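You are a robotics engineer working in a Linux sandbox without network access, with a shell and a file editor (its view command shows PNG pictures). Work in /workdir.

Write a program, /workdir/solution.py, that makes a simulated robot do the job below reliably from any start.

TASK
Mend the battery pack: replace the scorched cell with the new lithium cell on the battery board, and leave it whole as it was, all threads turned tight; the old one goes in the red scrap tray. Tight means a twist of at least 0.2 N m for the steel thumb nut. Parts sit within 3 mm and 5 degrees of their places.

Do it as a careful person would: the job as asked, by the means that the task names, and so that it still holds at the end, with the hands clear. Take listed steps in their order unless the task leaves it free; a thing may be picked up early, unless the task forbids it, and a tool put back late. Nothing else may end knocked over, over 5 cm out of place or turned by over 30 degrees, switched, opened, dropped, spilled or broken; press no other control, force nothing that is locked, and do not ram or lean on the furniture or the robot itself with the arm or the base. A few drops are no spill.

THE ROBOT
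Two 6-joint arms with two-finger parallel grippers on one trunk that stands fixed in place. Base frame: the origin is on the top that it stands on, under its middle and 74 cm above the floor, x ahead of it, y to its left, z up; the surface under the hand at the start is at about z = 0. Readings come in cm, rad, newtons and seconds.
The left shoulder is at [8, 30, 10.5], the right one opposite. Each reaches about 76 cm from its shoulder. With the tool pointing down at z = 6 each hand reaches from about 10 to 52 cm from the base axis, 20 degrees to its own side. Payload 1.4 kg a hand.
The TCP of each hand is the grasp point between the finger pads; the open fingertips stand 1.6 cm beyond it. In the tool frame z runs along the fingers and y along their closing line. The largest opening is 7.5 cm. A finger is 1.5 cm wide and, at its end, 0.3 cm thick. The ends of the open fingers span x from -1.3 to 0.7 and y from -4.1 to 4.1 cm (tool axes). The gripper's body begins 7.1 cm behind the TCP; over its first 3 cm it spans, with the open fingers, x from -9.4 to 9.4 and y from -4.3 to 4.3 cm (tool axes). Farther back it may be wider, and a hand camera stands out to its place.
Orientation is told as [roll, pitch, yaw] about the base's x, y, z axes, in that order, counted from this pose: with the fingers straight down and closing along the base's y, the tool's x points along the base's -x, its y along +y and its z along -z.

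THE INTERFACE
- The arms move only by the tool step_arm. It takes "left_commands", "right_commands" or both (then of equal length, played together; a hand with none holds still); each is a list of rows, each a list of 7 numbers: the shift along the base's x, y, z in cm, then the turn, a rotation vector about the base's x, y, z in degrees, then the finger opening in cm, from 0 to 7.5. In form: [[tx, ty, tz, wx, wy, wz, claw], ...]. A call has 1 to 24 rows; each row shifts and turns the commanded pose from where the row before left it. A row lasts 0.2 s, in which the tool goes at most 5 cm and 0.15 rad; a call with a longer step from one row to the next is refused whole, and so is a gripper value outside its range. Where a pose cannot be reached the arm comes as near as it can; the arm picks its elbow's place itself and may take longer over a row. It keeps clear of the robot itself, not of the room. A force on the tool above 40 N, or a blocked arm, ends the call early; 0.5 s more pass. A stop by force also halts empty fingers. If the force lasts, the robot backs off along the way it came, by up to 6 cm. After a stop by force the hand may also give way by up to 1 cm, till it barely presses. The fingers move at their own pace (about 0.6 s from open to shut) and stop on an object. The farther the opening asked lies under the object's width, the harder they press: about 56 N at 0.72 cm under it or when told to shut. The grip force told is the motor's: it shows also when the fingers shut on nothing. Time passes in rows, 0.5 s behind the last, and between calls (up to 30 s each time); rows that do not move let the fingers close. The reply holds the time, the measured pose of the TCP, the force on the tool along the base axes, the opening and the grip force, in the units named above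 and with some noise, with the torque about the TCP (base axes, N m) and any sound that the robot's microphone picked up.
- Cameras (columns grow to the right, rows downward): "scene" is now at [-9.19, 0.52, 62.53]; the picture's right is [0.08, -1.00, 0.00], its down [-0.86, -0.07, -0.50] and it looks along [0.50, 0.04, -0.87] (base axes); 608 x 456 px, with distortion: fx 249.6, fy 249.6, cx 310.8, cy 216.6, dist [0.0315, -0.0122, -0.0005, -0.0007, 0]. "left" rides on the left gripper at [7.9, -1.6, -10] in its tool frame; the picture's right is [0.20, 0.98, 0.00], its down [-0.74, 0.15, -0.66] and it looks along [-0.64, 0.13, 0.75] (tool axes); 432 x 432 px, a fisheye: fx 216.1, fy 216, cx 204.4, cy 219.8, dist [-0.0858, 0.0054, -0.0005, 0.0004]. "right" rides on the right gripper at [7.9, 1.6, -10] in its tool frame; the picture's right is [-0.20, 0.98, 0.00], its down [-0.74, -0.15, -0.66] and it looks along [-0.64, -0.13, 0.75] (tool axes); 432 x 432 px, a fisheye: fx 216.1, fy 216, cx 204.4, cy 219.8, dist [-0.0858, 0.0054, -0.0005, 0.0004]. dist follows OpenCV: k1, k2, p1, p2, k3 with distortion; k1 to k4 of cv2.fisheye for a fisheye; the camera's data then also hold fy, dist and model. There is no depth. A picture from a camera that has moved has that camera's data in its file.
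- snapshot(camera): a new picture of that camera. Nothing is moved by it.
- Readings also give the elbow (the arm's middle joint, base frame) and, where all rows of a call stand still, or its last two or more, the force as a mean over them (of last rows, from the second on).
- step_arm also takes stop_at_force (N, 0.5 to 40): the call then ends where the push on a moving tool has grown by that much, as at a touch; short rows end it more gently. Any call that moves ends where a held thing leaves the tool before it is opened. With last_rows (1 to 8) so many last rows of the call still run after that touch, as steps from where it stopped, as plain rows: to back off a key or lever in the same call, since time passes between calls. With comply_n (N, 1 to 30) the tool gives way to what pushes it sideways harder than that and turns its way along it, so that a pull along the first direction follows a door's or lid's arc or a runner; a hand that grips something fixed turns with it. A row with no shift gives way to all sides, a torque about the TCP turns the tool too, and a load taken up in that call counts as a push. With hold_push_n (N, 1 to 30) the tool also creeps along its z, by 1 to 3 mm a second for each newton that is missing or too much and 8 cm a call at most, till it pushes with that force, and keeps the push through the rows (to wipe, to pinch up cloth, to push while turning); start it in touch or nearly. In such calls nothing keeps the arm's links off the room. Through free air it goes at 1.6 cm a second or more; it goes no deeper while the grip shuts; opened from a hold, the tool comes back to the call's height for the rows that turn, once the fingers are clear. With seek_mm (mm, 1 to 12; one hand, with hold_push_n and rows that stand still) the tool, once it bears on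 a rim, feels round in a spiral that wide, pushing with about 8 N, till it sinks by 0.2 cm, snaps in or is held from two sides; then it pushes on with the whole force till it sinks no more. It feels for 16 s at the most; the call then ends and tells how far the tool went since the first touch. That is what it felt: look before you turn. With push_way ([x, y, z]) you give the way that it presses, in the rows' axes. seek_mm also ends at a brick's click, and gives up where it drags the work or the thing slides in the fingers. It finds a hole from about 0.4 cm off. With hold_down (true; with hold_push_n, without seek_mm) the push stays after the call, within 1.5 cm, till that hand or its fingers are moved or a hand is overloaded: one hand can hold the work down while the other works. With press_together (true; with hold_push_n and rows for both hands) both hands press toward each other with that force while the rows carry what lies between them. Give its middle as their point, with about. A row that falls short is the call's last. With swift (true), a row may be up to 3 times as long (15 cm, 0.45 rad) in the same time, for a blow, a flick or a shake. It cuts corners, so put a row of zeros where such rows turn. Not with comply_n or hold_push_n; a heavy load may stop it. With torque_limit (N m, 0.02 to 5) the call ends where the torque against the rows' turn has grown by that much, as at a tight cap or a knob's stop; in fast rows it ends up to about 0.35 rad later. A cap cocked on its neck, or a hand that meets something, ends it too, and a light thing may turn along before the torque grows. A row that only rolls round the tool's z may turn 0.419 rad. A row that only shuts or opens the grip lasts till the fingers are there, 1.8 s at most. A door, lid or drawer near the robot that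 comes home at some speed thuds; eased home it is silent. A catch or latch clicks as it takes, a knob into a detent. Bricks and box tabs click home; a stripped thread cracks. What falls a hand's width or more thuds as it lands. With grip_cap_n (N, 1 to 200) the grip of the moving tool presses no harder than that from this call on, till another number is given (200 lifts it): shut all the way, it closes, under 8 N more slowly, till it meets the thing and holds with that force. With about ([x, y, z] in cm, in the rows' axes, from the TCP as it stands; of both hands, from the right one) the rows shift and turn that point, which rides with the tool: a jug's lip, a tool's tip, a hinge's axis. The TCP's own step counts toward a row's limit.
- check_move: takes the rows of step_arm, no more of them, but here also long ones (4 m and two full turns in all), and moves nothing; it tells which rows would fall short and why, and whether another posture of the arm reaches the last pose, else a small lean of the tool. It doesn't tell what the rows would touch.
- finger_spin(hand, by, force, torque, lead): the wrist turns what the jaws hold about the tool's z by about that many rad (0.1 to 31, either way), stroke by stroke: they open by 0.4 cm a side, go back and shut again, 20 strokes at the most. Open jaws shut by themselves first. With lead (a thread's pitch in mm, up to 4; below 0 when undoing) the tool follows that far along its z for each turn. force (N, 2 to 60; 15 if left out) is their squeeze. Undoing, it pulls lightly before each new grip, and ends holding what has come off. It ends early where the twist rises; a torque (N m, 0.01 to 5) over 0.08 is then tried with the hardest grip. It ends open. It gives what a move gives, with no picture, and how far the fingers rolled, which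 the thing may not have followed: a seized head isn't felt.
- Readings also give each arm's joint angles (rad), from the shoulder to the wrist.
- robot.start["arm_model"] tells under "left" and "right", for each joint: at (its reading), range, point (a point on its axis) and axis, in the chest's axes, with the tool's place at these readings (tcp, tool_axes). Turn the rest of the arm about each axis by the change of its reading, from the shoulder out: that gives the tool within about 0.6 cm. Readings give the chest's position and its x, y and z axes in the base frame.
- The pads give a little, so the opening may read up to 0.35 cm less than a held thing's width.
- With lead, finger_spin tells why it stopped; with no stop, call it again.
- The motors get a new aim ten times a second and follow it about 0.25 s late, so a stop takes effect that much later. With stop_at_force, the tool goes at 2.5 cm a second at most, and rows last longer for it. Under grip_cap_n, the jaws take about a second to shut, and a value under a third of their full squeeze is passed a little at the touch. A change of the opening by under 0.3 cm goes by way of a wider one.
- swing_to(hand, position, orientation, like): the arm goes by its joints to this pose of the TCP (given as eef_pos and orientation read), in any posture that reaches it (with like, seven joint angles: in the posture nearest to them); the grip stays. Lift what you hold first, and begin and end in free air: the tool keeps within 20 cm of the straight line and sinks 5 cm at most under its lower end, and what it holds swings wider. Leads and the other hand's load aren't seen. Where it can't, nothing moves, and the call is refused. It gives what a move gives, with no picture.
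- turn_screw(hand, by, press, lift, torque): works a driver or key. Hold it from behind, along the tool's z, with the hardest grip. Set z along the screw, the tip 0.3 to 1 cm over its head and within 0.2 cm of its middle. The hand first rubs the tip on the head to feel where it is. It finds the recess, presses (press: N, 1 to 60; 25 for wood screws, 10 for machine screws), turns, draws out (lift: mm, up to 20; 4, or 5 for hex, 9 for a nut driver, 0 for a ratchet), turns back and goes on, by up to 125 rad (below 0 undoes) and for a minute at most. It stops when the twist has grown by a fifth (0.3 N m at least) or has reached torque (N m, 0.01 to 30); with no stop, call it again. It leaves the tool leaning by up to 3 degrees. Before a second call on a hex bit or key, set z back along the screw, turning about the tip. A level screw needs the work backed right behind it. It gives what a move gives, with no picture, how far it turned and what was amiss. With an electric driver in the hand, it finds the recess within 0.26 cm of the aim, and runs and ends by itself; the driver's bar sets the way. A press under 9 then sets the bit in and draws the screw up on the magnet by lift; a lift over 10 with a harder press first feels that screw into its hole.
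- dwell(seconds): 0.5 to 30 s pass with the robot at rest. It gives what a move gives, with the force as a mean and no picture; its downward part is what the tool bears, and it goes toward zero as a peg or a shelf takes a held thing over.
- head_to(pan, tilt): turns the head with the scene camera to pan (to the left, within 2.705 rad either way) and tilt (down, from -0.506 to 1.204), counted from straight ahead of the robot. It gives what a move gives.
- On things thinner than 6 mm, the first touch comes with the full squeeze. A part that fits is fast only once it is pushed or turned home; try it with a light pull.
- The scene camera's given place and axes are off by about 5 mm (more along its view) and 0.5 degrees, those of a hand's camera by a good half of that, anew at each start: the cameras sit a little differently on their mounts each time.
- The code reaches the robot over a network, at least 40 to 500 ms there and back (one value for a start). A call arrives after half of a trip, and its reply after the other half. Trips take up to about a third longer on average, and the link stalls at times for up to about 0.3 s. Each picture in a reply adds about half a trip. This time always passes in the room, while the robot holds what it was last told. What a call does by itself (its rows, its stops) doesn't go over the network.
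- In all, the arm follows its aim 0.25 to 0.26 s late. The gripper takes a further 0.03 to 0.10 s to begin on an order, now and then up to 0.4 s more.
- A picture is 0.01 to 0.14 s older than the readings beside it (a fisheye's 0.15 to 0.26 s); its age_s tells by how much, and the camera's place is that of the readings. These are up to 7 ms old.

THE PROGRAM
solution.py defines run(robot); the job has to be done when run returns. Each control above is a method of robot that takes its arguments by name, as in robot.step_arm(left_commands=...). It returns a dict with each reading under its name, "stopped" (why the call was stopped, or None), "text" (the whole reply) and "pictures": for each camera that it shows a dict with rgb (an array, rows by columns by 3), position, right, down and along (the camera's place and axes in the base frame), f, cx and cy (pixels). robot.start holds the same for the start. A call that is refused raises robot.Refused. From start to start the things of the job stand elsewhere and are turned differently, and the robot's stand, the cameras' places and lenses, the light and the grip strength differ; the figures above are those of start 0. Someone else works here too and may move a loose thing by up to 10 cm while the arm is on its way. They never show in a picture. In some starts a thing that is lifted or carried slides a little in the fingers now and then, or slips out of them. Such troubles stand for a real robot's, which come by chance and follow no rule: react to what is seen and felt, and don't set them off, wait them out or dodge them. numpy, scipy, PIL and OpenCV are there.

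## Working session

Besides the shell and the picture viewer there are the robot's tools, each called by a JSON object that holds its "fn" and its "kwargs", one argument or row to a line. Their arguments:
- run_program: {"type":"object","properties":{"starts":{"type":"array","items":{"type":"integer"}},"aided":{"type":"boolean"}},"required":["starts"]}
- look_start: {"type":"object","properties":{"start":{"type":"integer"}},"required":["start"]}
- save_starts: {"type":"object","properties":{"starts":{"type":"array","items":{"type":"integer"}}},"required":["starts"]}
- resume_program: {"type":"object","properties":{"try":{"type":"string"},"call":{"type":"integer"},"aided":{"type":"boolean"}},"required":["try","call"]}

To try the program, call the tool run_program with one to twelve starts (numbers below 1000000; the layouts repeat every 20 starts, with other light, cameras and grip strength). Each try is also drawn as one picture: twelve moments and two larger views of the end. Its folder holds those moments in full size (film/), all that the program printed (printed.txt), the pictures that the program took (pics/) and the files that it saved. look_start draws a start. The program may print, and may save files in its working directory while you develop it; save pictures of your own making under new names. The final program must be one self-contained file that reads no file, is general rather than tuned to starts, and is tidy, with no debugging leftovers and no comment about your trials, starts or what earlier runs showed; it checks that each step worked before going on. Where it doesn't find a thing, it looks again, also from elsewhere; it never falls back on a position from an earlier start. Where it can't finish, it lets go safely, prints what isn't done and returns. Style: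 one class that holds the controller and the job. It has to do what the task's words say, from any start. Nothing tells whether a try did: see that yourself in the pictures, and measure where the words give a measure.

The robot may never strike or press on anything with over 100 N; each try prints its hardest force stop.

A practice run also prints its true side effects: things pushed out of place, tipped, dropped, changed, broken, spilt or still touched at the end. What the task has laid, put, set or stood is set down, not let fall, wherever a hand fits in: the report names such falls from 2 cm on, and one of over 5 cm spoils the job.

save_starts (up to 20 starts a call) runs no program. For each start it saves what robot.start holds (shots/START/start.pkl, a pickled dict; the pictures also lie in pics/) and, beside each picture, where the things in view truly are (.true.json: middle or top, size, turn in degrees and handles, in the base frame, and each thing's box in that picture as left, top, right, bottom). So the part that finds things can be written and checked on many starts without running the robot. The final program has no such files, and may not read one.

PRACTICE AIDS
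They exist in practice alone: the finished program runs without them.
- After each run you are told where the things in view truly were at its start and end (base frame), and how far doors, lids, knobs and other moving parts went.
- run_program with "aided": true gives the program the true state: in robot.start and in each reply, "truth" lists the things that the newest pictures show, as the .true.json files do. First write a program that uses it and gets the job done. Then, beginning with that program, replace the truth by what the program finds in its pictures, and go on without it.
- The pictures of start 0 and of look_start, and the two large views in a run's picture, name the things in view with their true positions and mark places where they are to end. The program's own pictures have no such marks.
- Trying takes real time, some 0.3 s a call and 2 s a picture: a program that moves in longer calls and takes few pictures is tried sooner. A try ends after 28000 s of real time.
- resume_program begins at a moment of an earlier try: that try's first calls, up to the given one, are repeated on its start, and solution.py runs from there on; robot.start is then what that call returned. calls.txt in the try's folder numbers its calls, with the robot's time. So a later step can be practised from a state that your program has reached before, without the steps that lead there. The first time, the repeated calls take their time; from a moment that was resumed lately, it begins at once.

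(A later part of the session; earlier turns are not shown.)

```bash
cd /workdir; ls; ls dev | head -150; wc -l dev/sol.py dev/dev.py; cat solution.py
```

```text
__pycache__
ctx.sh
dev
kin.py
m.sh
mont.py
pics
runs
shots
show.sh
solution.py
start0
sum.sh
v
zoom.py
__pycache__
ba.py
cam.py
cls.pkl
dev.py
drift.py
e1.py
e10.py
e11.py
e12.py
e13.py
e14.py
e15.py
e16.py
e17.py
e18.py
e19.py
e2.py
e20.py
e21.py
e3.py
e4.py
e5.py
e6.py
e7.py
e8.py
e9.py
ed.py
fing.pkl
fing.py
holds.py
kerr.py
ld.py
mv.py
near.pkl
nuts.pkl
off.py
old
plog.py
poses.pkl
poses2.pkl
slips.py
sol.py
sol_024.py
sol_026.py
sol_027.py
sol_028.py
stiff.py
stub_drop.py
stub_full.py
stub_sab.py
t1.py
t10.py
t11.py
t12.py
t13.py
t14.py
t15.py
t16.py
t17.py
t18.py
t19.py
t2.py
t20.py
t21.py
t22.py
t23.py
t24.py
t25.py
t26.py
t27.py
t28.py
t29.py
t3.py
t30.py
t31.py
t32.py
t33.py
t34.py
t35.py
t36.py
t37.py
t38.py
t39.py
t4.py
t40.py
t41.py
t42.py
t43.py
t44.py
t45.py
t46.py
t47.py
t48.py
t49.py
t5.py
t50.py
t51.py
t52.py
t53.py
t54.py
t55.py
t56.py
t57.py
t58.py
t59.py
t6.py
t60.py
t61.py
t62.py
t62h.py
t63.py
t64.py
t65.py
t66.py
t67.py
t68.py
t7.py
t8.py
t9.py
tb.py
vis.py
  1749 dev/sol.py
   161 dev/dev.py
  1910 total
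import sys,os; sys.path.insert(0,'/workdir/dev')
import sol as M
from sol import *
from dev import *
STEPS=['take_off_rightnut','take_off_leftnut','take_off_contactbar','scrap','insert_newcell','insert_contactbar','screw_on_rightnut','screw_on_leftnut']
def run(robot): main(robot,M,go)
def go(c):
    n=int(os.getcwd().split('start')[-1]); rng=np.random.default_rng(n); c.most=12
    ks=[(0,4),(1,5),(6,3),(7,2),(0,7),(1,6),(4,6),(3,7),(0,5),(1,4),(2,6),(7,4)][n%12]
    c.drops={STEPS[k]:(rng.choice([rng.uniform(.2,1),1]) if k>3 else rng.choice([rng.uniform(0,.8),0])) for k in ks}; log('PLAN',c.drops)
    c.mend()
```

```bash
cd /workdir; sed -n 1,420p dev/sol.py
```

```text
from itertools import islice, product
from types import SimpleNamespace as Record

import cv2
import numpy as np
from numpy.linalg import inv, norm
from scipy.spatial.transform import Rotation
from scipy.special import expit

# Lengths are in cm. The board frame has its origin on the desk under the middle of the pack,
# x away from the robot and y along the row of cells. A pose is a 4 x 4 matrix.
MAT_TOP = 1.0
MAT = ((-12, -36, 0), (18, 36, MAT_TOP))
PLATE = ((-4.2, -9.5, 1), (4.2, 9.5, 1.55))
BASE = ((-1.56, -8, 1.6), (1.56, 8, 2.15))
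SOCKETS = ((-1.5, -5.1, 2.2), (1.5, 5.1, 3.4))
PLUG = ((-3.35, -6.77, 1.55), (-1.85, -5.23, 2.4))
STAND = ((-2.63, -26.62, 1), (.63, -17.38, 2.6))
RESTS = (((6.5, -16, 1), (11.5, -15, 2)), ((6.5, -25, 1), (11.5, -24, 2)))
LEAFLET = ((23, -26, 0), (44, 26, 26))
POST_Y, POST_TOP, STUD_TOP = 6.8, 8.7, 10.5
SLOT_Y, SLOT_FLOOR, SLOT_RIM = (3.6, 1.2, -1.2, -3.6), 2.2, 3.4
POSTS = [((-.5, y - .5, 2.4), (.5, y + .5, POST_TOP)) for y in (POST_Y, -POST_Y)]
STUDS = [((-.3, y - .3, POST_TOP), (.3, y + .3, STUD_TOP)) for y in (POST_Y, -POST_Y)]
BAR_TOP, THREAD_TURNS, THREAD_PITCH = 9.7, 6, .1
STRIPS = [((-.41, a, .5), (.41, b, .56)) for a, b in ((-5.65, -2.98), (-1.81, 1.81), (2.98, 5.65))]    # on the bar
NUB, BAND = .15, 1.85    # a cell's plus button, and where its red band begins
DISC, HUB = .9, .85      # the thickness of a nut's knurled disc, and the radius of the hub beneath it
TRAY_FLOOR = 1.4
MEETING = (27, 0, 25)    # where the hands pass a thing, in the base frame
CLEAR = 12.5    # what moves across the board stays above this height

# Outline of one finger in the tool frame, with y counted from its pad.
FINGER_TIP = 1.65
FINGER_OUTER = ((.58, .385, 1.29), (.66, .755, -1.18), (.71, 1.627, -3.41))
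FINGER_INNER = ((-1.2, .1, 1.29), (-2.13, .1, .09), (-3.09, .1, -1.41), (-4.41, .1, -3.41))
TOOL_DOWN = np.diag([-1., 1., -1.])
JOINTS = [0, 1, 3, 4, 5, 6]
TIP = np.array([-.2, 0, FINGER_TIP])
PAD = TIP - [0, 0, .6]
PLAY = np.array([.006, .016, .016, .012, .010, .010])    # joint lag from friction, rad
LEVER = np.array([33., 30., 33., 19., 17., 8.])          # tool travel for a joint's rad
STIFFNESS = np.array([80., 80., 80., 10., 10., 10.])     # N m for a joint's rad
SPIN_LEAN = np.radians(9.3)                              # at this lean the wrist stands over the fingertips
STROKE, NUT_CLAW = 3.4, 4.4
ALL_YAWS = np.arange(-np.pi, np.pi, np.pi / 12)
ACROSS = np.array([-np.pi / 2, np.pi / 2])               # yaws at which the fingers close across the row of cells
AROUND = [(0, 0), (0, 0), (0, 1), (0, -1), (1, 0), (-1, 0), (0, 2), (0, -2), (1, 1), (-1, -1), (1, -1), (-1, 1)]
TWIST = .38                                              # N m at the wrist for a tight nut, friction included
HOLD_DOWN = 9                                            # N that keep the pack from turning along with a nut

# Colour classes; a negative one stands for all other colours.
ANY, BLUE, ORANGE, YELLOW, DARK, RED, GREEN, WRAP, CHARRED, MOTTLED, STEEL = range(11)

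# Kinds of things: half sizes, the colour class inside their edges and the step of a search for them; the leans and
# the depth of the fingers on them, and how far they may turn in the grip. One that is round about z has rims (radius,
# z), a waist where it is gripped when it has toppled, and tilts at which it can be set down. A cell's z points to plus.
NUT = Record(half=np.array([1.3, 1.3, .7]), colour=ANY, step=.35, leans=(SPIN_LEAN,), depth=1.15, skew=.07,
             round=True, rims=((1.3, .7), (1.3, .7 - DISC), (HUB, -.7)), waist=.25, tilts=(0, 1.85, np.pi),
             rests=((np.pi, [0]), (np.pi / 2, ALL_YAWS[::2])), slopes=())
CELL = Record(half=np.array([.9, .9, 3.25]), colour=WRAP, step=.5, leans=(.4, .25, .1), depth=2., skew=.25,
              round=True, rims=((.9, 3.25), (.9, -3.25)), waist=1.6, tilts=(0, np.pi / 2),
              rests=((np.pi / 2, ALL_YAWS),), slopes=(-.7, -.35, .35, .7))
BAR = Record(half=np.array([1.3, 8.2, .5]), colour=ANY, step=.5, leans=(.25, .1), depth=.75, skew=.25, round=False,
             rests=[(roll, np.arange(0, np.pi, .13)) for roll in np.arange(4) * np.pi / 2],
             slopes=(-.55, -.35, -.15, .15, .35, .55))
TRAY = Record(half=np.array([4.5, 6., 1.4]), colour=RED, step=1., round=False, rests=((0, ALL_YAWS[12:]),), slopes=())
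TRAY_PARTS = (((-4.5, -6, -1.4), (4.5, 6, -1)), ((-4.5, -6, -1), (-4, 6, 1.4)), ((4, -6, -1), (4.5, 6, 1.4)),
              ((-4, -6, -1), (4, -5.5, 1.4)), ((-4, 5.5, -1), (4, 6, 1.4)))
SPARE_LEANS = (-.1, -.3, .45, .65, -.55)    # for things that lie close to others
RIGHTING_LEANS = (-.6, .72)                 # the gripper's body comes near the floor at these


def pose(R=None, p=(0, 0, 0)):
    T = np.eye(4)
    if R is not None:
        T[:3, :3] = R[:3, :3]
    T[:3, 3] = p
    return T


def shift(x=0., y=0., z=0.):
    return pose(p=(x, y, z))


def turn(v):
    return cv2.Rodrigues(np.array(v, float))[0]


def rotvec(R):
    return Rotation.from_matrix(R[:3, :3]).as_rotvec()


def apply(T, points):
    return np.asarray(points, float) @ T[:3, :3].T + T[:3, 3]


def spread_over(poses, points):
    return np.einsum('nij,kj->nki', poses[:, :3, :3], points) + poses[:, None, :3, 3]


def unit(v):
    return v / (norm(v, axis=-1, keepdims=True) + 1e-12)


def gap(A, B):
    """The shift and the turn that lead from pose B to pose A."""
    return np.r_[A[:3, 3] - B[:3, 3], rotvec(A[:3, :3] @ B[:3, :3].T)]


def moved(T, step):
    return pose(turn(step[3:]) @ T[:3, :3], T[:3, 3] + step[:3])


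def nudge(x, pivot=(0, 0, 0)):
    """A small shift x[:3] and a turn x[3:6] about the pivot."""
    R = turn(x[3:6])
    return pose(R, np.add(x[:3], pivot) - R @ pivot)


def spin(yaw):
    return pose(turn([0, 0, yaw]))


def tilted(angle):
    return pose(turn([0, angle, 0]))


def lattice(*axes):
    return np.stack(np.meshgrid(*axes, indexing='ij'), -1).reshape(-1, len(axes)).astype(float)


def tool_pose(p, yaw=0., lean=0.):
    """Fingers down at p, turned by yaw and leant about their closing line."""
    return pose(turn([0, 0, yaw]) @ turn([0, -lean, 0]) @ TOOL_DOWN, p)


def camera_pose(pic):
    u, _, vt = np.linalg.svd(np.array([pic['right'], pic['down'], pic['along']]).T)
    return pose(u @ vt, pic['position'])


def project(pic, points):
    x, y, z = np.moveaxis(points, -1, 0)
    k = pic['dist']
    if pic['model'] == 'fisheye':
        r = np.hypot(x, y) + 1e-12
        angle = np.minimum(np.arctan2(r, z), 1.8)
        scale = angle * np.polyval([*k[3::-1], 1], angle ** 2) / r
        u, v = x * scale, y * scale
    else:
        a, b = x / np.maximum(z, 1e-3), y / np.maximum(z, 1e-3)
        r2 = np.minimum(a * a + b * b, 3)
        scale = 1 + r2 * (k[0] + r2 * (k[1] + r2 * k[4]))
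        u = a * scale + 2 * k[2] * a * b + k[3] * (r2 + 2 * a * a)
        v = b * scale + 2 * k[3] * a * b + k[2] * (r2 + 2 * b * b)
    return np.stack([pic['f'] * u + pic['cx'], pic['fy'] * v + pic['cy']], -1)


def sample(image, pixels):
    flat = np.clip(pixels, -9, 9999).reshape(-1, 2).astype(np.float32)
    grid = np.pad(flat, ((0, 256 - len(flat) % 256), (0, 0))).reshape(-1, 256, 2)
    values = cv2.remap(image, grid, None, cv2.INTER_LINEAR).reshape(-1, *image.shape[2:])
    return values[:len(flat)].reshape(pixels.shape[:-1] + image.shape[2:])


# An outline is an array with one row for each point: place, tangent, outward way, colour class.
def line(a, b, outward, colour, step):
    a, b = np.asarray(a, float), np.asarray(b, float)
    n = max(1, int(norm(b - a) / step))
    points = a + (np.arange(n)[:, None] + .5) / n * (b - a)
    return np.hstack([points, np.tile([*unit(b - a), *outward, colour], (n, 1))])


def arc(radius, z, colour, n, middle=0., span=2 * np.pi, y=0.):
    angle = middle + span * ((np.arange(n) + .5) / n - .5)
    c, s, zero = np.cos(angle), np.sin(angle), np.zeros(n)
    return np.stack([radius * c, y + radius * s, zero + z, -s, c, zero, c, s, zero, zero + colour], 1)


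def box_outline(box, eye, colour, step):
    """The silhouette of a box from eye or, with no eye, the rim of its top."""
    low, high = np.array(box, float)
    rows = []
    for i, j, k in ((0, 1, 2), (1, 0, 2), (2, 0, 1)):
        for sj, sk in ((-1, -1), (-1, 1), (1, -1), (1, 1)):
            outward = np.zeros(3)
            outward[j], outward[k] = sj, sk
            a = np.where(outward > 0, high, low)
            b = a.copy()
            a[i], b[i] = low[i] + .15, high[i] - .15
            if eye is None:
                wanted, outward[2] = i != 2 and sk > 0, 0
            else:
                wanted = (sj * (eye[j] - a[j]) > 0) != (sk * (eye[k] - a[k]) > 0)
            if wanted and b[i] > a[i]:
                rows.append(line(a, b, outward, colour, step))
    return np.vstack(rows)


def cylinder_outline(radius, half, eye, colour):
    """The silhouette of a cylinder about z from eye. The colour does not hold for its lower face."""
    facing = np.arctan2(eye[1], eye[0])
    side = np.arccos(min(1, radius / (norm(eye[:2]) + 1e-9)))
    rows = []
    for z in (half, -half):
        if eye[2] / z > 1:
            rows.append(arc(radius, z, colour if z > 0 else ANY, 16, facing + np.pi, 2 * (np.pi - side) - .2))
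        elif side > .2:
            rows.append(arc(radius, z, colour, 14, facing, 2 * side - .3))
            rows[-1][:, 8] = np.sign(z)
    for angle in (facing - side, facing + side) if side > .2 else ():
        way = np.array([np.cos(angle), np.sin(angle), 0])
        rows.append(line(radius * way - [0, 0, half - .1], radius * way + [0, 0, half - .1], way, colour, .25))
    return np.vstack(rows)


def nut_outline(eye):
    """The edges of a nut's disc, hub and hole that show to eye."""
    radius, _, half = NUT.half
    facing, rows = np.arctan2(eye[1], eye[0]), []
    for r, low, high in ((radius, half - DISC, half), (HUB, -half, half - DISC)):
        rows += [arc(r, z, ANY, int(22 * r)) for z in (low, high)]
        if norm(eye[:2]) > .4 * norm(eye):
            for angle in facing + np.array([-1, 1]) * np.arccos(r / norm(eye[:2])):
                way = np.array([np.cos(angle), np.sin(angle), 0])
                rows.append(line(r * way + [0, 0, low], r * way + [0, 0, high], way, ANY, .22))
    if abs(eye[2]) > .3 * norm(eye):
        rows.append(arc(.3, half * np.sign(eye[2]), ANY, 10))
    rows = np.vstack(rows)
    rays = rows[:, None, :3] + np.geomspace(.05, 1.8, 7)[:, None] * unit(eye - rows[:, :3])[:, None]
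    r, z = norm(rays[..., :2], axis=2) + .01, rays[..., 2]
    return rows[~((abs(z) < half - .002) & (r < np.where(z > half - DISC + .002, radius, HUB))).any(1)]


def outline_of(thing, eye, colour):
    """The edges that a thing shows to eye, both in its own frame."""
    kind, facing = thing.kind, np.arctan2(eye[1], eye[0])
    radius, _, half = kind.half
    if kind is CELL:
        rows = [carried(shift(z=-NUB / 2), cylinder_outline(radius, half - NUB / 2, eye + [0, 0, NUB / 2], colour))]
        if thing.seat is None and norm(eye[:2]) > 3:
            rows.append(arc(radius, BAND, ANY, 12, facing, 2.2))
            rows[-1][:, 6:9] = 0, 0, 1
    elif kind is NUT:
        rows = [nut_outline(eye)]
    else:
        rows = [box_outline((-kind.half, kind.half), eye, colour, .3)]
        if kind is TRAY:    # it narrows toward its foot
            rows[0][:, :2] *= 1 - .035 * (half - rows[0][:, 2:3])
        elif abs(eye[2]) > 2:
            rows += ([box_outline(strip, None, ORANGE, .2) for strip in STRIPS] if eye[2] > 0 else
                     [arc(.35, -half, -DARK, 12, y=y) for y in SLOT_Y])
            rows += [arc(.4, half * np.sign(eye[2]), ANY, 12, y=y) for y in (POST_Y, -POST_Y) if thing.seat is None]
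    return np.vstack(rows)


def marks_of(thing, rest, eye):
    """Groups of points on and around a thing, each with the colour class that it should show. A cell faces along x."""
    kind = thing.kind
    x, y, z = kind.half
    if kind is CELL:
        parts = ([((-2, -.5, 1), GREEN)] if thing.colour == WRAP else
                 [((-2.7, 1.3), MOTTLED), ((-1.2, -.5, .2), CHARRED)])
        return [*[(lattice([.8], [-.4, .4], heights), colour) for heights, colour in parts],
                (lattice([.8], [-.4, .4], [2.2, 2.7]), RED), (lattice([0], [-1.6, 1.6], [-2, 0, 1.3]), -parts[0][1])]
    if kind is NUT and lies(kind, rest):    # its faces mirror the mat; the top of its rim shines
        return [(arc(x, z, ANY, 5, np.arctan2(*rest[2, 1::-1]), 1.8)[:, :3], STEEL) for z in (.05, .45)]
    if kind is NUT:
        return [(arc(.9, kind.waist, ANY, 8)[:, :3], STEEL)]
    around = box_outline((-kind.half - [1, 1, 0], kind.half + [1, 1, -z]), None, ANY, 2.5)[:, :3]
    if kind is BAR:
        side = np.sign(apply(inv(rest), eye)[2])    # copper strips show on its top, and none beneath
        middle = lattice([0], np.linspace(-4.8, 4.8, 3 if side > 0 else 5), [side * z])
        return [(lattice([-.85, .85], np.linspace(-7.6, 7.6, 7), [side * z]), DARK), (around, -DARK),
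                (lattice([0], SLOT_Y, [side * z]), -DARK), (middle, side * ORANGE)]
    return [(box_outline((.9 * -kind.half, .9 * kind.half), None, ANY, 2.5)[:, :3], RED), (around, -WRAP)]


def carried(T, outline):
    return np.hstack([apply(T, outline[:, :3]), outline[:, 3:6] @ T[:3, :3].T, outline[:, 6:9] @ T[:3, :3].T,
                      outline[:, 9:]])


def hidden(points, eye, box):
    """Which points lie in the box, or behind it as seen from eye."""
    way, ends = eye - points + 1e-9, []
    for margin in (.12, -.04):
        a, b = (np.array(box[0]) - margin - points) / way, (np.array(box[1]) + margin - points) / way
        ends += [np.minimum(a, b).max(-1), np.maximum(a, b).min(-1)]
    near, far, inner_near, inner_far = ends
    return (near < 1) & ((near < far) & (near > 0) | (inner_near < inner_far) & (inner_far > 0))


def hull(width):
    """Points on the gripper in the tool frame."""
    fingers = [lattice(np.linspace(back, .7, 3 - int(back / 1.5)),
                       [-width / 2 - thick, -width / 2, width / 2, width / 2 + thick], [z])
               for z, back, thick in ((FINGER_TIP, -1, .35), (0, -2.2, .6), (-1.5, -3.1, .9), (-3.2, -4.4, 1.7),
                                      (-4.2, -8.5, 2.2), (-5.4, -9.4, 2.7))]
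    return np.vstack([*fingers, lattice(np.linspace(-9.4, 1, 8), np.linspace(-4.3, 4.3, 7), [-7.1]),
                      lattice([3.5, 6, 8, 10], [-3, -1, 1, 3], [-7.6])])


def corners(kind, step=99.):
    return lattice(*[np.linspace(-h, h, 2 + int(2 * h / step)) for h in kind.half])


def height(kind, T):
    """How high the middle of a thing at pose T is over the floor on which it rests."""
    if kind.round:
        return max(np.hypot(*T[2, :2]) * radius - T[2, 2] * z for radius, z in kind.rims)
    return abs(T[2, :3]) @ kind.half


def lies(kind, T):
    """Whether a round thing is on its side."""
    return kind.round and abs(T[2, 2]) < .8


def toppled(kind, T):
    return kind.round and T[2, 2] < .8


def squared(kind, T, tool):
    """The pose of a loose thing at T once the fingers have shut on it."""
    axis, closing = T[:3, 2 if kind.round else 0], tool[:3, 1]
    want = axis - axis @ closing * closing if kind.round else axis @ closing * closing
    T = nudge([0, 0, 0, *np.cross(axis, unit(want))], apply(tool, PAD)) @ T
    return shift(*-apply(inv(tool), T[:3, 3])[1] * closing) @ T


def faced(poses, eye):
    """Poses of a round thing, turned about its z till its x points toward eye."""
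    poses, axis = poses.copy(), poses[..., :3, 2]
    side = unit(np.cross(axis, eye - poses[..., :3, 3]))
    poses[..., :3, 0], poses[..., :3, 1] = np.cross(side, axis), side
    return poses


def yaw_of(T):
    """The turn of a pose's y axis about the upright."""
    return np.arctan2(-T[0, 1], T[1, 1])


def lean_of(T):
    return np.arctan2(-T[2, 0], -T[2, 2])


def wrapped(angle):
    return (angle + np.pi) % (2 * np.pi) - np.pi


class PackMender:
    """Sees, moves and mends. A step that does not work out raises RuntimeError."""

    def __init__(self, robot):
        self.robot = robot
        self.board = None
        self.hands = [self.make_hand(name, side) for name, side in (('left', 1), ('right', -1))]
        self.pack = self.pack_place = np.eye(4)
        self.things = []
        self.bar = self.add('contact bar', BAR, shift(z=BAR_TOP - BAR.half[2]))
        self.nuts = [self.add(f'{side} nut', NUT, shift(0, y, BAR_TOP + NUT.half[2]))
                     for side, y in (('right', -POST_Y), ('left', POST_Y))]
        self.cells = [self.add('cell', CELL, shift(0, y, SLOT_FLOOR + CELL.half[2])) for y in SLOT_Y]
        self.new, self.tray = self.add('new cell', CELL), self.add('scrap tray', TRAY)
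        self.old = None
        self.take(robot.start)

    def add(self, name, kind, seat=None):
        """A thing has a pose T on the board (None while unknown) and, while it sits on the pack, a seat there."""
        thing = Record(name=name, kind=kind, colour=kind.colour, seat=seat, place=seat, T=seat, turns=0.)
        self.things.append(thing)
        return thing

    # ---------------------------------------------------------------- pictures

    def make_view(self, pic, T):
        """Colour maps of a picture, balanced on the mat. T leads from the board to the camera."""
        rgb = pic['rgb'].astype(np.float32)
        log = np.log(cv2.GaussianBlur(rgb, (0, 0), .8) + 6)
        free = np.zeros(rgb.shape[:2], np.float32)
        free[3:-3, 3:-3] = 1
        if pic['model'] == 'fisheye':
            rows, columns = np.indices(free.shape)
            free *= np.hypot(columns - pic['cx'], rows - pic['cy']) < .97 * pic['f']
        grid = project(pic, apply(T, [(x, y, MAT_TOP) for x in range(-10, 17, 2) for y in range(-34, 35, 2)]))
        tones = sample(log, grid)[sample(free, grid) > .9]
        if len(tones) < 10:
            tones = log[free > 0]
        tones = tones[tones[:, 1] >= np.percentile(tones[:, 1], 30)]
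        blueness = tones[:, 2] - tones[:, 0]
        mat = np.median(tones[blueness >= np.median(blueness)], 0)
        r, g, b = np.moveaxis(log - mat, 2, 0)
        blue = expit((.17 - np.hypot(b - r, 1.5 * (b - g))) / .03) * expit((g + .75) / .1)
        red = expit((r - g - .48) / .06) * expit((b - g + .16 + .3 * (r - g)) / .04)
        green = expit((g - r - .2) / .06) * expit((g - b - .13) / .03)
        maps = {BLUE: blue, RED: red, GREEN: green,
                WRAP: np.maximum(red, green), CHARRED: expit((-g - .8) / .1), DARK: expit((-g - .4) / .1),
                MOTTLED: expit((g - b - .27) / .03) * expit((1.05 - r + g) / .08),
                ORANGE: expit((r - b - .85) / .08) * expit((r - g - .48) / .05),
                YELLOW: expit((g - b - .55) / .08) * expit((.45 - r + g) / .05),
                STEEL: expit((.15 - np.hypot(r - g - .2, b - g + .11)) / .025) * expit((g + .85) / .07)}
        maps.update({-colour: 1 - member for colour, member in maps.items()})
        balanced = cv2.GaussianBlur(rgb, (0, 0), .6) * (100 / np.exp(mat))
        return Record(pic=pic, T=T, rgb=balanced, maps=maps, free=free, lens=free)

    def find_edges(self, view, outline, reach):
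        """For each point of an outline (camera frame) the nearest fitting edge, within reach pixels."""
        points = outline[:, :3]
        at = project(view.pic, points)
        along = unit(project(view.pic, points + .02 * outline[:, 3:6]) - at)
        outward = project(view.pic, points + .02 * outline[:, 6:9]) - at
        across = along[:, ::-1] * [1, -1]
        across *= np.sign((outward * across).sum(1))[:, None]
        steps = np.arange(-reach - 2, reach + 2.1, .5)
        scan = at[:, None] + steps[:, None] * across[:, None]
        colour = sum(sample(view.rgb, scan + d * along[:, None]) for d in (-1, 0, 1)) / 3
        slope = norm(colour[:, 5:-3] - colour[:, 3:-5], axis=2)
```

```bash
cd /workdir; sed -n 420,790p dev/sol.py
```

```text
        slope = norm(colour[:, 5:-3] - colour[:, 3:-5], axis=2)
        fitting = np.ones_like(slope)
        for kind in set(outline[:, 9].astype(int)) - {ANY}:
            member = sample(view.maps[kind], scan[outline[:, 9] == kind])
            fitting[outline[:, 9] == kind] = member[:, :-8] - member[:, 8:]
        peak = np.zeros(slope.shape, bool)
        peak[:, 1:-1] = (slope[:, 1:-1] >= slope[:, :-2]) & (slope[:, 1:-1] > slope[:, 2:])
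        score = fitting * np.sqrt(slope) / (1 + (steps[4:-4] / reach) ** 2 / 2)
        score *= peak & (fitting > .3) & (slope > 3)
        i, j = np.arange(len(points)), np.clip(score.argmax(1), 1, score.shape[1] - 2)
        a, b, c = slope[i, j - 1], slope[i, j], slope[i, j + 1]
        offset = steps[4:-4][j] + np.clip(.25 * (a - c) / (a - 2 * b + c - 1e-6), -.25, .25)
        seen = sample(view.free, at) > .9
        return at + offset[:, None] * across, across, seen & (score.max(1) > 0), seen

    def align(self, views, outlines, place, spread, reaches):
        """Fits unknowns x, each within about its spread, so that each outline lies on the edges in its view.

        An outline is a function of the eye; place(x) gives for each the pose of its body before the camera."""
        spread = np.array(spread, float)
        loose, x = np.flatnonzero(spread), np.zeros(len(spread))

        def miss(x):
            pixels = [project(view.pic, apply(T, part[:, :3])) for view, T, part in zip(views, place(x), parts)]
            return ((np.vstack(pixels) - hit) * across).sum(1)[found]

        for reach in reaches:
            parts = [outline(inv(T)[:3, 3]) for T, outline in zip(place(x), outlines)]
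            edges = [self.find_edges(view, carried(T, part), reach) for view, T, part in zip(views, place(x), parts)]
            hit, across, found, seen = map(np.concatenate, zip(*edges))
            for scale in (reach / 2, reach / 3, reach / 5, reach / 5):
                e = miss(x)
                J = np.stack([(miss(x + 1e-4 * np.eye(len(x))[k]) - e) / 1e-4 for k in loose], 1)
                weight = 1 / (1 + (e / scale) ** 2) / (2 * scale) ** 2
                H = J.T @ (J * weight[:, None]) + np.diag(spread[loose] ** -2)
                x[loose] -= np.linalg.solve(H, J.T @ (weight * e) + x[loose] / spread[loose] ** 2)
        e, doubt, good = miss(x), np.zeros(len(x)), found.copy()
        doubt[loose], good[found] = np.sqrt(np.diag(inv(H))), abs(e) < .8
        cuts = np.cumsum([len(part) for part in parts])[:-1]
        return Record(T=place(x)[0], poses=place(x), x=x, doubt=doubt, good=good.sum(),
                      share=good.sum() / max(1, seen.sum()),
                      each=[(g.sum(), s.sum()) for g, s in zip(np.split(good, cuts), np.split(seen, cuts))])

    def solids(self, *but):
        """The pose and the box of everything known on the mat."""
        solids = [(np.eye(4), box) for box in (STAND, *RESTS, LEAFLET)]
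        solids += [(self.pack, box) for box in (PLATE, SOCKETS, PLUG, *POSTS, *STUDS)]
        for thing in self.things:
            if thing.T is not None and all(thing is not other for other in but):
                boxes = TRAY_PARTS if thing.kind is TRAY else [(-thing.kind.half, thing.kind.half)]
                solids += [(thing.T, box) for box in boxes]
        return solids

    def in_sight(self, points, eye, *but):
        """Which points no known thing hides from eye."""
        keep = np.ones(points.shape[:-1], bool)
        for frame, box in self.solids(*but):
            keep &= ~hidden(apply(inv(frame), points), apply(inv(frame), eye), box)
        return keep

    def unhidden(self, T, rows, eye, *but):
        return rows[self.in_sight(apply(T, rows[:, :3]), apply(T, eye), *but)]

    def thing_outline(self, thing, T, eye, colour=None):
        return self.unhidden(T, outline_of(thing, eye, thing.colour if colour is None else colour), eye, thing)

    def board_outline(self, eye):
        rows = [box_outline(MAT, None, BLUE, 1.)] + [box_outline(box, eye, -BLUE, .5) for box in (STAND, *RESTS)]
        return self.unhidden(np.eye(4), np.vstack(rows), eye)

    def pack_outline(self, eye):
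        base = box_outline(BASE, eye, ORANGE, .35)
        base = base[(abs(base[:, 1]) > 5.3) | (base[:, 2] < BASE[0][2] + .01)]
        rows = np.vstack([box_outline(PLATE, None, -BLUE, .4), base, box_outline(PLUG, eye, YELLOW, .3)])
        seated = [carried(thing.seat, self.thing_outline(thing, thing.T, apply(inv(thing.seat), eye)))
                  for thing in self.things if thing.seat is not None]
        return np.vstack([self.unhidden(self.pack, rows, eye), *seated])

    def locate(self, view, guess, spread, reaches, pivot):
        """Fits the camera's pose over the board and the pack's place on it."""
        def place(x):
            T = guess @ nudge(x, pivot)
            return T, T @ self.pack @ nudge(x[6:])
        return self.align((view, view), (self.board_outline, self.pack_outline), place,
                          [*spread, .25, .25, 0, 0, 0, .025], reaches)

    def finger_outline(self, width):
        rows = []
        for side in (-1, 1):
            for corners, outward, step in ((FINGER_OUTER, side, .2), (FINGER_INNER, -side, .25)):
                corners = (np.array(corners) + [0, width / 2, 0]) * [1, side, 1]
                rows += [line(a, b, (0, outward, 0), ANY, step) for a, b in zip(corners, corners[1:])]
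            a, b = np.array([(.58, width / 2 + y, FINGER_TIP) for y in (.14, .22)]) * [1, side, 1]
            rows.append(line(a, b, (0, 0, 1), ANY, .02))
        return np.vstack(rows)

    def mask_gripper(self, view, hand):
        """Takes the hand's own fingers and body out of the picture's free area."""
        mask = np.zeros(view.free.shape, np.uint8)
        finger = np.array([(.6, 0, FINGER_TIP), (.6, .33, FINGER_TIP), (-1, 0, FINGER_TIP), (-1, .33, FINGER_TIP),
                           *FINGER_OUTER, *FINGER_INNER, (.8, 0, -6.5), (.8, 2.7, -5), (.8, 2.7, -7), (-6, 0, -7)])
        parts = [(part + [0, hand.width / 2, 0]) * [1, side, 1]
                 for part in (finger[[0, 1, 2, 3, 4, 5, 7, 8, 9]], finger[[5, 6, 8, 9, 10, 11, 12, 13, 14]])
                 for side in (-1, 1)]
        parts += [np.array([(x, y + dy, z) for x in (-5, 1) for dy in (0, 2.5) for z in (-5.3, -14)])
                  for y in (-5, -2.5, 0, 2.5)]
        for part in parts:
            pixels = project(view.pic, apply(hand.mount, part))
            cv2.fillConvexPoly(mask, cv2.convexHull(np.round(pixels).astype(np.int32)), 1)
        view.free = view.lens * (1 - cv2.dilate(mask, np.ones((7, 7), np.uint8)))

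    def blue_score(self, view, poses, rim):
        """How well the mat's blue ends at a rim, for each of these poses of it before the camera."""
        points = np.vstack([rim[:, :3] - .9 * rim[:, 6:9], rim[:, :3] + .9 * rim[:, 6:9]])
        blue = cv2.GaussianBlur(view.maps[BLUE], (0, 0), 1.5)
        pixels = project(view.pic, spread_over(poses, points))
        inner, outer = np.split(sample(blue, pixels), 2, axis=1)
        seen = np.minimum(*np.split(sample(view.free, pixels), 2, axis=1))
        return ((inner - outer) * seen * np.sign(rim[:, 9])).sum(1)

    def board_score(self, view, poses):
        plate = carried(self.pack, box_outline(PLATE, None, -BLUE, .8))
        rim = np.vstack([box_outline(MAT, None, BLUE, 1.5), plate, box_outline(STAND, None, -BLUE, .8)])
        return self.blue_score(view, poses, rim)

    def board_in(self, pic):
        """The board's pose in the base frame from a picture of the scene camera, or None."""
        eye = inv(camera_pose(pic))
        view = self.make_view(pic, eye @ shift(30, 0))
        best = np.array([32., 0., 0.])
        for span, step in (((16, 24, .3), (1.5, 1.5, .1)), ((1.5, 1.5, .08), (.5, .5, .02))):
            grid = np.stack(np.meshgrid(*[np.arange(-a, a + 1e-6, b) for a, b in zip(span, step)]), -1)
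            grid = best + grid.reshape(-1, 3)
            poses = np.array([eye @ pose(turn([0, 0, yaw]), (x, y, 0)) for x, y, yaw in grid])
            pick = self.board_score(view, poses).argmax()
            best = grid[pick]
        view = self.make_view(pic, poses[pick])
        fit = self.locate(view, view.T, [2, 2, 1, .015, .015, .1], (5, 3, 2, 1.5), (0, 0, 0))
        if fit.good < 90 or fit.share < .35:
            return None
        found = inv(eye) @ fit.T
        return pose(turn([0, 0, rotvec(found)[2]]), [*found[:2, 3], 0])

    def look(self, hand, touching=False):
        """Takes a picture with the hand's camera and learns from it where the hand truly is."""
        pic = self.robot.snapshot(camera=hand.name)['pictures'][hand.name]
        view = self.make_view(pic, hand.mount @ inv(self.where(hand)))
        self.mask_gripper(view, hand)
        self.carry(hand)
        tcp = self.where(hand)[:3, 3]
        fit = None
        if hand.sights:
            fit = self.locate(view, view.T, [.5] * 3 + [.03] * 3, (7, 4, 2, 1.5), tcp)
        if fit is None or fit.share < .6:
            steps = np.radians(np.arange(-8, 8.1, 1.6))
            poses = np.array([view.T @ nudge([0, 0, 0, *angles], tcp) for angles in lattice(steps, steps, steps)])
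            best = poses[self.board_score(view, poses).argmax()]
            wide = self.locate(view, best, [1.] * 3 + [.05] * 3, (12, 8, 5, 3, 2, 1.5), tcp)
            if fit is None or wide.good > fit.good:
                fit = wide
        view.located = fit.good >= 50 and fit.share >= .5 and fit.doubt[:3].max() < .35
        view.shows_pack = view.located and fit.each[1][0] > max(50, .45 * fit.each[1][1])
        if view.located:
            view.T = fit.T
            if view.shows_pack:
                self.pack = inv(fit.T) @ fit.poses[1]
            if not touching:
                self.learn(hand, inv(fit.T) @ hand.mount)
            self.carry(hand)
        view.tool = inv(view.T) @ hand.mount
        return view

    def carry(self, hand):
        """Moves the poses of things along with the hand and the pack."""
        if hand.load is not None:
            hand.load.T = self.where(hand) @ hand.grip
        for thing in self.things:
            if thing.seat is not None:
                thing.T = self.pack @ thing.seat

    def calibrate(self, hand):
        """Finds how the camera sits on the hand from the open fingers in its picture."""
        view = self.look(hand)
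        view.free = view.lens
        fit = self.align([view], [lambda eye: self.finger_outline(hand.width)],
                         lambda x: [hand.mount @ nudge(x, inv(hand.mount)[:3, 3])], [.4] * 3 + [.005] * 3,
                         (12, 7, 4, 2, 1.5))
        if not view.located or fit.share < .7:
            return False
        hand.mount, hand.sights = fit.T, []
        self.learn(hand, inv(view.T) @ hand.mount)
        return True

    # ---------------------------------------------------------------- the arms

    def make_hand(self, name, side):
        start = self.robot.start
        model = start['arm_model'][name]
        chest = pose(np.array(start['chest axes']).T, start['chest position'])
        hand = Record(name=name, side=side, zero=np.array(model['at'])[JOINTS], limits=np.array(model['range'])[JOINTS],
                      points=apply(chest, model['point'])[JOINTS],
                      axes=unit(np.array(model['axis'])[JOINTS] @ chest[:3, :3].T),
                      tool=chest @ pose(turn(rotvec(np.array(model['tool_axes']).T)), model['tcp']),
                      errors=np.zeros(9), sights=[], sag=np.zeros(6), play=PLAY.copy(), load=None, grip=None,
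                      first_grip=None, claw=7.5, away=False)
        hand.q = hand.aim = hand.zero.copy()
        hand.command = self.read_pose(start, name)
        hand.mount = inv(camera_pose(start['pictures'][name])) @ hand.command
        return hand

    def read_pose(self, reply, name):
        R = Rotation.from_euler('xyz', reply[name + '_orientation']).as_matrix()
        return pose(R @ TOOL_DOWN, reply[name + '_eef_pos'])

    def chain(self, hand, q):
        """The tool's pose in the base frame at these joint angles, and its Jacobian."""
        T, axes, points = np.eye(4), [], []
        for axis, point, angle in zip(hand.axes, hand.points, q - hand.zero):
            axes.append(T[:3, :3] @ axis)
            points.append(apply(T, point))
            R = turn(axis * angle)
            T = T @ pose(R, point - R @ point)
        T = T @ hand.tool
        return T, np.hstack([np.cross(axes, T[:3, 3] - points), axes]).T

    def model(self, hand, q, exact=True):
        """The tool's true pose in the board frame at these joint readings, and its Jacobian."""
        T, J = self.chain(hand, q + hand.errors[:6])
        to_board = inv(self.board)
        T = shift(*hand.errors[6:]) @ to_board @ T
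        if exact and hand.sights:
            age = np.arange(len(hand.sights))[::-1]
            far = (((hand.sight_q - q) * [1, 1, 1, 1, 1, .4]) ** 2).sum(1)
            weight = 1 / (far + .004 * (1 + np.minimum(age, 8))) ** 2
            T = moved(T, weight @ hand.rests / (weight.sum() + 1 / .2 ** 2))
        return T, np.kron(np.eye(2), to_board[:3, :3]) @ J

    def where(self, hand):
        return self.model(hand, hand.q)[0]

    def learn(self, hand, true):
        """Fits the joints' offsets and the arm's place to all sights; the rest belongs to the last one."""
        hand.sights.append((hand.q.copy(), true))
        weight = 1 / np.array([.15] * 3 + [.008] * 3)
        prior = 1 / np.array([.035] * 6 + [1., 1., .3])
        for _ in range(2):
            A, b = [np.diag(prior)], [-prior * hand.errors]
            for q, seen in hand.sights:
                T, J = self.model(hand, q, exact=False)
                A.append(np.hstack([J, np.eye(6)[:, :3]]) * weight[:, None])
                b.append(gap(seen, T) * weight)
            hand.errors = hand.errors + np.linalg.lstsq(np.vstack(A), np.concatenate(b), rcond=None)[0]
        hand.sight_q = np.array([q for q, _ in hand.sights])
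        hand.rests = np.array([gap(seen, self.model(hand, q, exact=False)[0]) for q, seen in hand.sights])
        self.carry(hand)

    def offset(self, hand, p):
        """The level way from the arm's upright axis to p."""
        return (p - apply(inv(self.board), hand.points[0]))[..., :2]

    def bearing(self, hand, p):
        return np.arctan2(*self.offset(hand, p)[::-1])

    def reaches(self, hand, goal):
        q = self.solve(hand, goal)
        off = gap(goal, self.model(hand, q)[0])
        return norm(off[:3]) < .1 and norm(off[3:]) < .02 and abs(hand.limits.T - q).min() > .06

    def passes(self, hand, goal):
        """Whether the arm gets down to the goal, and a little nearer to its base, without meeting the robot."""
        inward = shift(*-unit(self.offset(hand, goal[:3, 3])), -.3)
        path = [self.solve(hand, T) for T in (self.raised(hand, goal), goal, inward @ goal)]
        poses = [hand.command] + [self.chain(hand, q)[0] for q in [(hand.q + path[0]) / 2, *path]]
        steps = [gap(b, a) for a, b in zip(poses, poses[1:])]
        rows = [[*step[:3].tolist(), *np.degrees(step[3:]).tolist(), hand.claw] for step in steps]
        verdict = self.robot.check_move(**{hand.name + '_commands': rows})['text']
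        return "robot's body" not in verdict and 'other arm' not in verdict

    def solve(self, hand, goal, q=None, wrist=False):
        """Joint readings that bring the tool to the goal's place, and as near to its turn as they can."""
        low, high = hand.limits[:, 0] + .03, hand.limits[:, 1] - .03
        if q is None:
            bearing, q = self.bearing(hand, goal[:3, 3]), hand.zero.copy()
            q[0] = (bearing + yaw_of(self.board)) * np.sign(hand.axes[0, 2])
            q[5] = wrapped(yaw_of(goal) - bearing) * np.sign(hand.axes[5, 2])
        q = np.clip(q, low, high)
        weight = np.array([1., 1., not wrist, 2., 2., 2.])
        for _ in range(40):
            T, J = self.model(hand, q)
            A, e = J * weight[:, None], gap(goal, T) * weight
            loose = np.array([True, not wrist, not wrist, True, True, True])
            for _ in range(3):
                step = np.zeros(6)
                step[loose] = np.linalg.solve(A[:, loose].T @ A[:, loose] + .02 * np.eye(loose.sum()),
                                              A[:, loose].T @ e)
                stuck = ((q >= high) & (step > 0)) | ((q <= low) & (step < 0))
                if not stuck.any():
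                    break
                loose &= ~stuck
            q = np.clip(q + step * min(1, .4 / (abs(step).max() + 1e-9)), low, high)
            if abs(step).max() < 1e-4:
                break
        return q

    def take(self, reply):
        """Keeps the readings of a reply."""
        for hand in self.hands:
            if hand.name + '_eef_pos' in reply:
                hand.q = self.joints_for(hand, self.read_pose(reply, hand.name),
                                         np.array(reply[hand.name + '_joint angles'])[JOINTS])
                hand.width = reply[hand.name + '_gripper_width']
                hand.squeeze = reply[hand.name + '_grip_force']
                hand.force = np.array(reply[hand.name + '_contact_force'])
                hand.moment = np.array(reply[hand.name + '_moment'])
        return reply

    def joints_for(self, hand, T, q):
        """The joint readings near q at which the tool's pose reads T."""
        for _ in range(3):
            now, J = self.chain(hand, q)
            q = q + np.linalg.lstsq(J, gap(T, now), rcond=1e-4)[0]
        return q

    def play(self, hand, aims, claw=None, **options):
        """Sends the motors through these joint aims, one row each. Returns whether nothing stopped them."""
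        if claw is not None:
            hand.claw = claw
        low, high = hand.limits[:, 0] + .005, hand.limits[:, 1] - .005
        poses = [hand.command] + [self.chain(hand, np.clip(q, low, high))[0] for q in aims]
        rows = []
        for a, b in zip(poses, poses[1:]):
            step = gap(b, a)
            n = int(max(norm(step[:3]) / 4.5, norm(step[3:]) / .148)) + 1
            rows += [[*(step[:3] / n).tolist(), *np.degrees(step[3:] / n).tolist(), hand.claw]] * n
        hand.command, hand.aim, done = poses[-1], aims[-1], True
        for first in range(0, len(rows), 24):
            reply = self.take(self.robot.step_arm(**{hand.name + '_commands': rows[first:first + 24]}, **options))
            if reply['stopped'] or 'out of reach' in reply['text']:
                self.take(self.robot.dwell(seconds=.6))
                hand.aim, hand.sag, done = hand.q.copy(), np.zeros(6), False
                hand.aim[5] -= self.chain(hand, hand.q)[1][3:, 5] @ hand.moment / STIFFNESS[5]
                hand.command = self.chain(hand, hand.aim)[0]
                break
        thing = hand.load
        if thing is not None and hand.width < 2 * thing.kind.half[0] - .5:
            hand.load, thing.T = None, None
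            raise RuntimeError(f'the {thing.name} slipped out of the fingers')
        return done

    def rest(self, hand, claw=None, rows=1, **options):
        """Lets the joints stay where they are, free of strain, while the fingers move."""
        self.play(hand, [hand.q + hand.sag] * rows, claw, **options)

    def preload(self, hand, q, push):
        """How far the aims must lie off the joints for the tool to bear down with push newtons."""
        lead = -push * self.chain(hand, q)[1][2] / 100 / STIFFNESS
        return lead + np.sign(lead) * hand.play * [0, 1, 1, 0, 0, 0]

    def follow(self, hand, path, claw=None, still=2, push=None, **options):
        """Follows a path of joint angles, each aim ahead by the lag that friction will cause.

        In free air (no push) it learns that lag; else it bears down with push newtons."""
        aims, before, way = [], hand.q, np.zeros(6)
        for q in path:
            now = np.sign(q - before) * (abs(q - before) * LEVER > .04)
            way, before = np.where(now == 0, way, now), np.where(now == 0, before, q)
            aims.append(q + hand.sag + way * hand.play + self.preload(hand, q, push or 0))
        done = self.play(hand, aims + aims[-1:] * still, claw, **options)
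        if done and still and push is None and norm(hand.force) < 7:
            miss = np.clip(path[-1] - hand.q, -.016, .016)
            hand.sag = np.clip(hand.sag + .45 * miss, -.08, .08)
```

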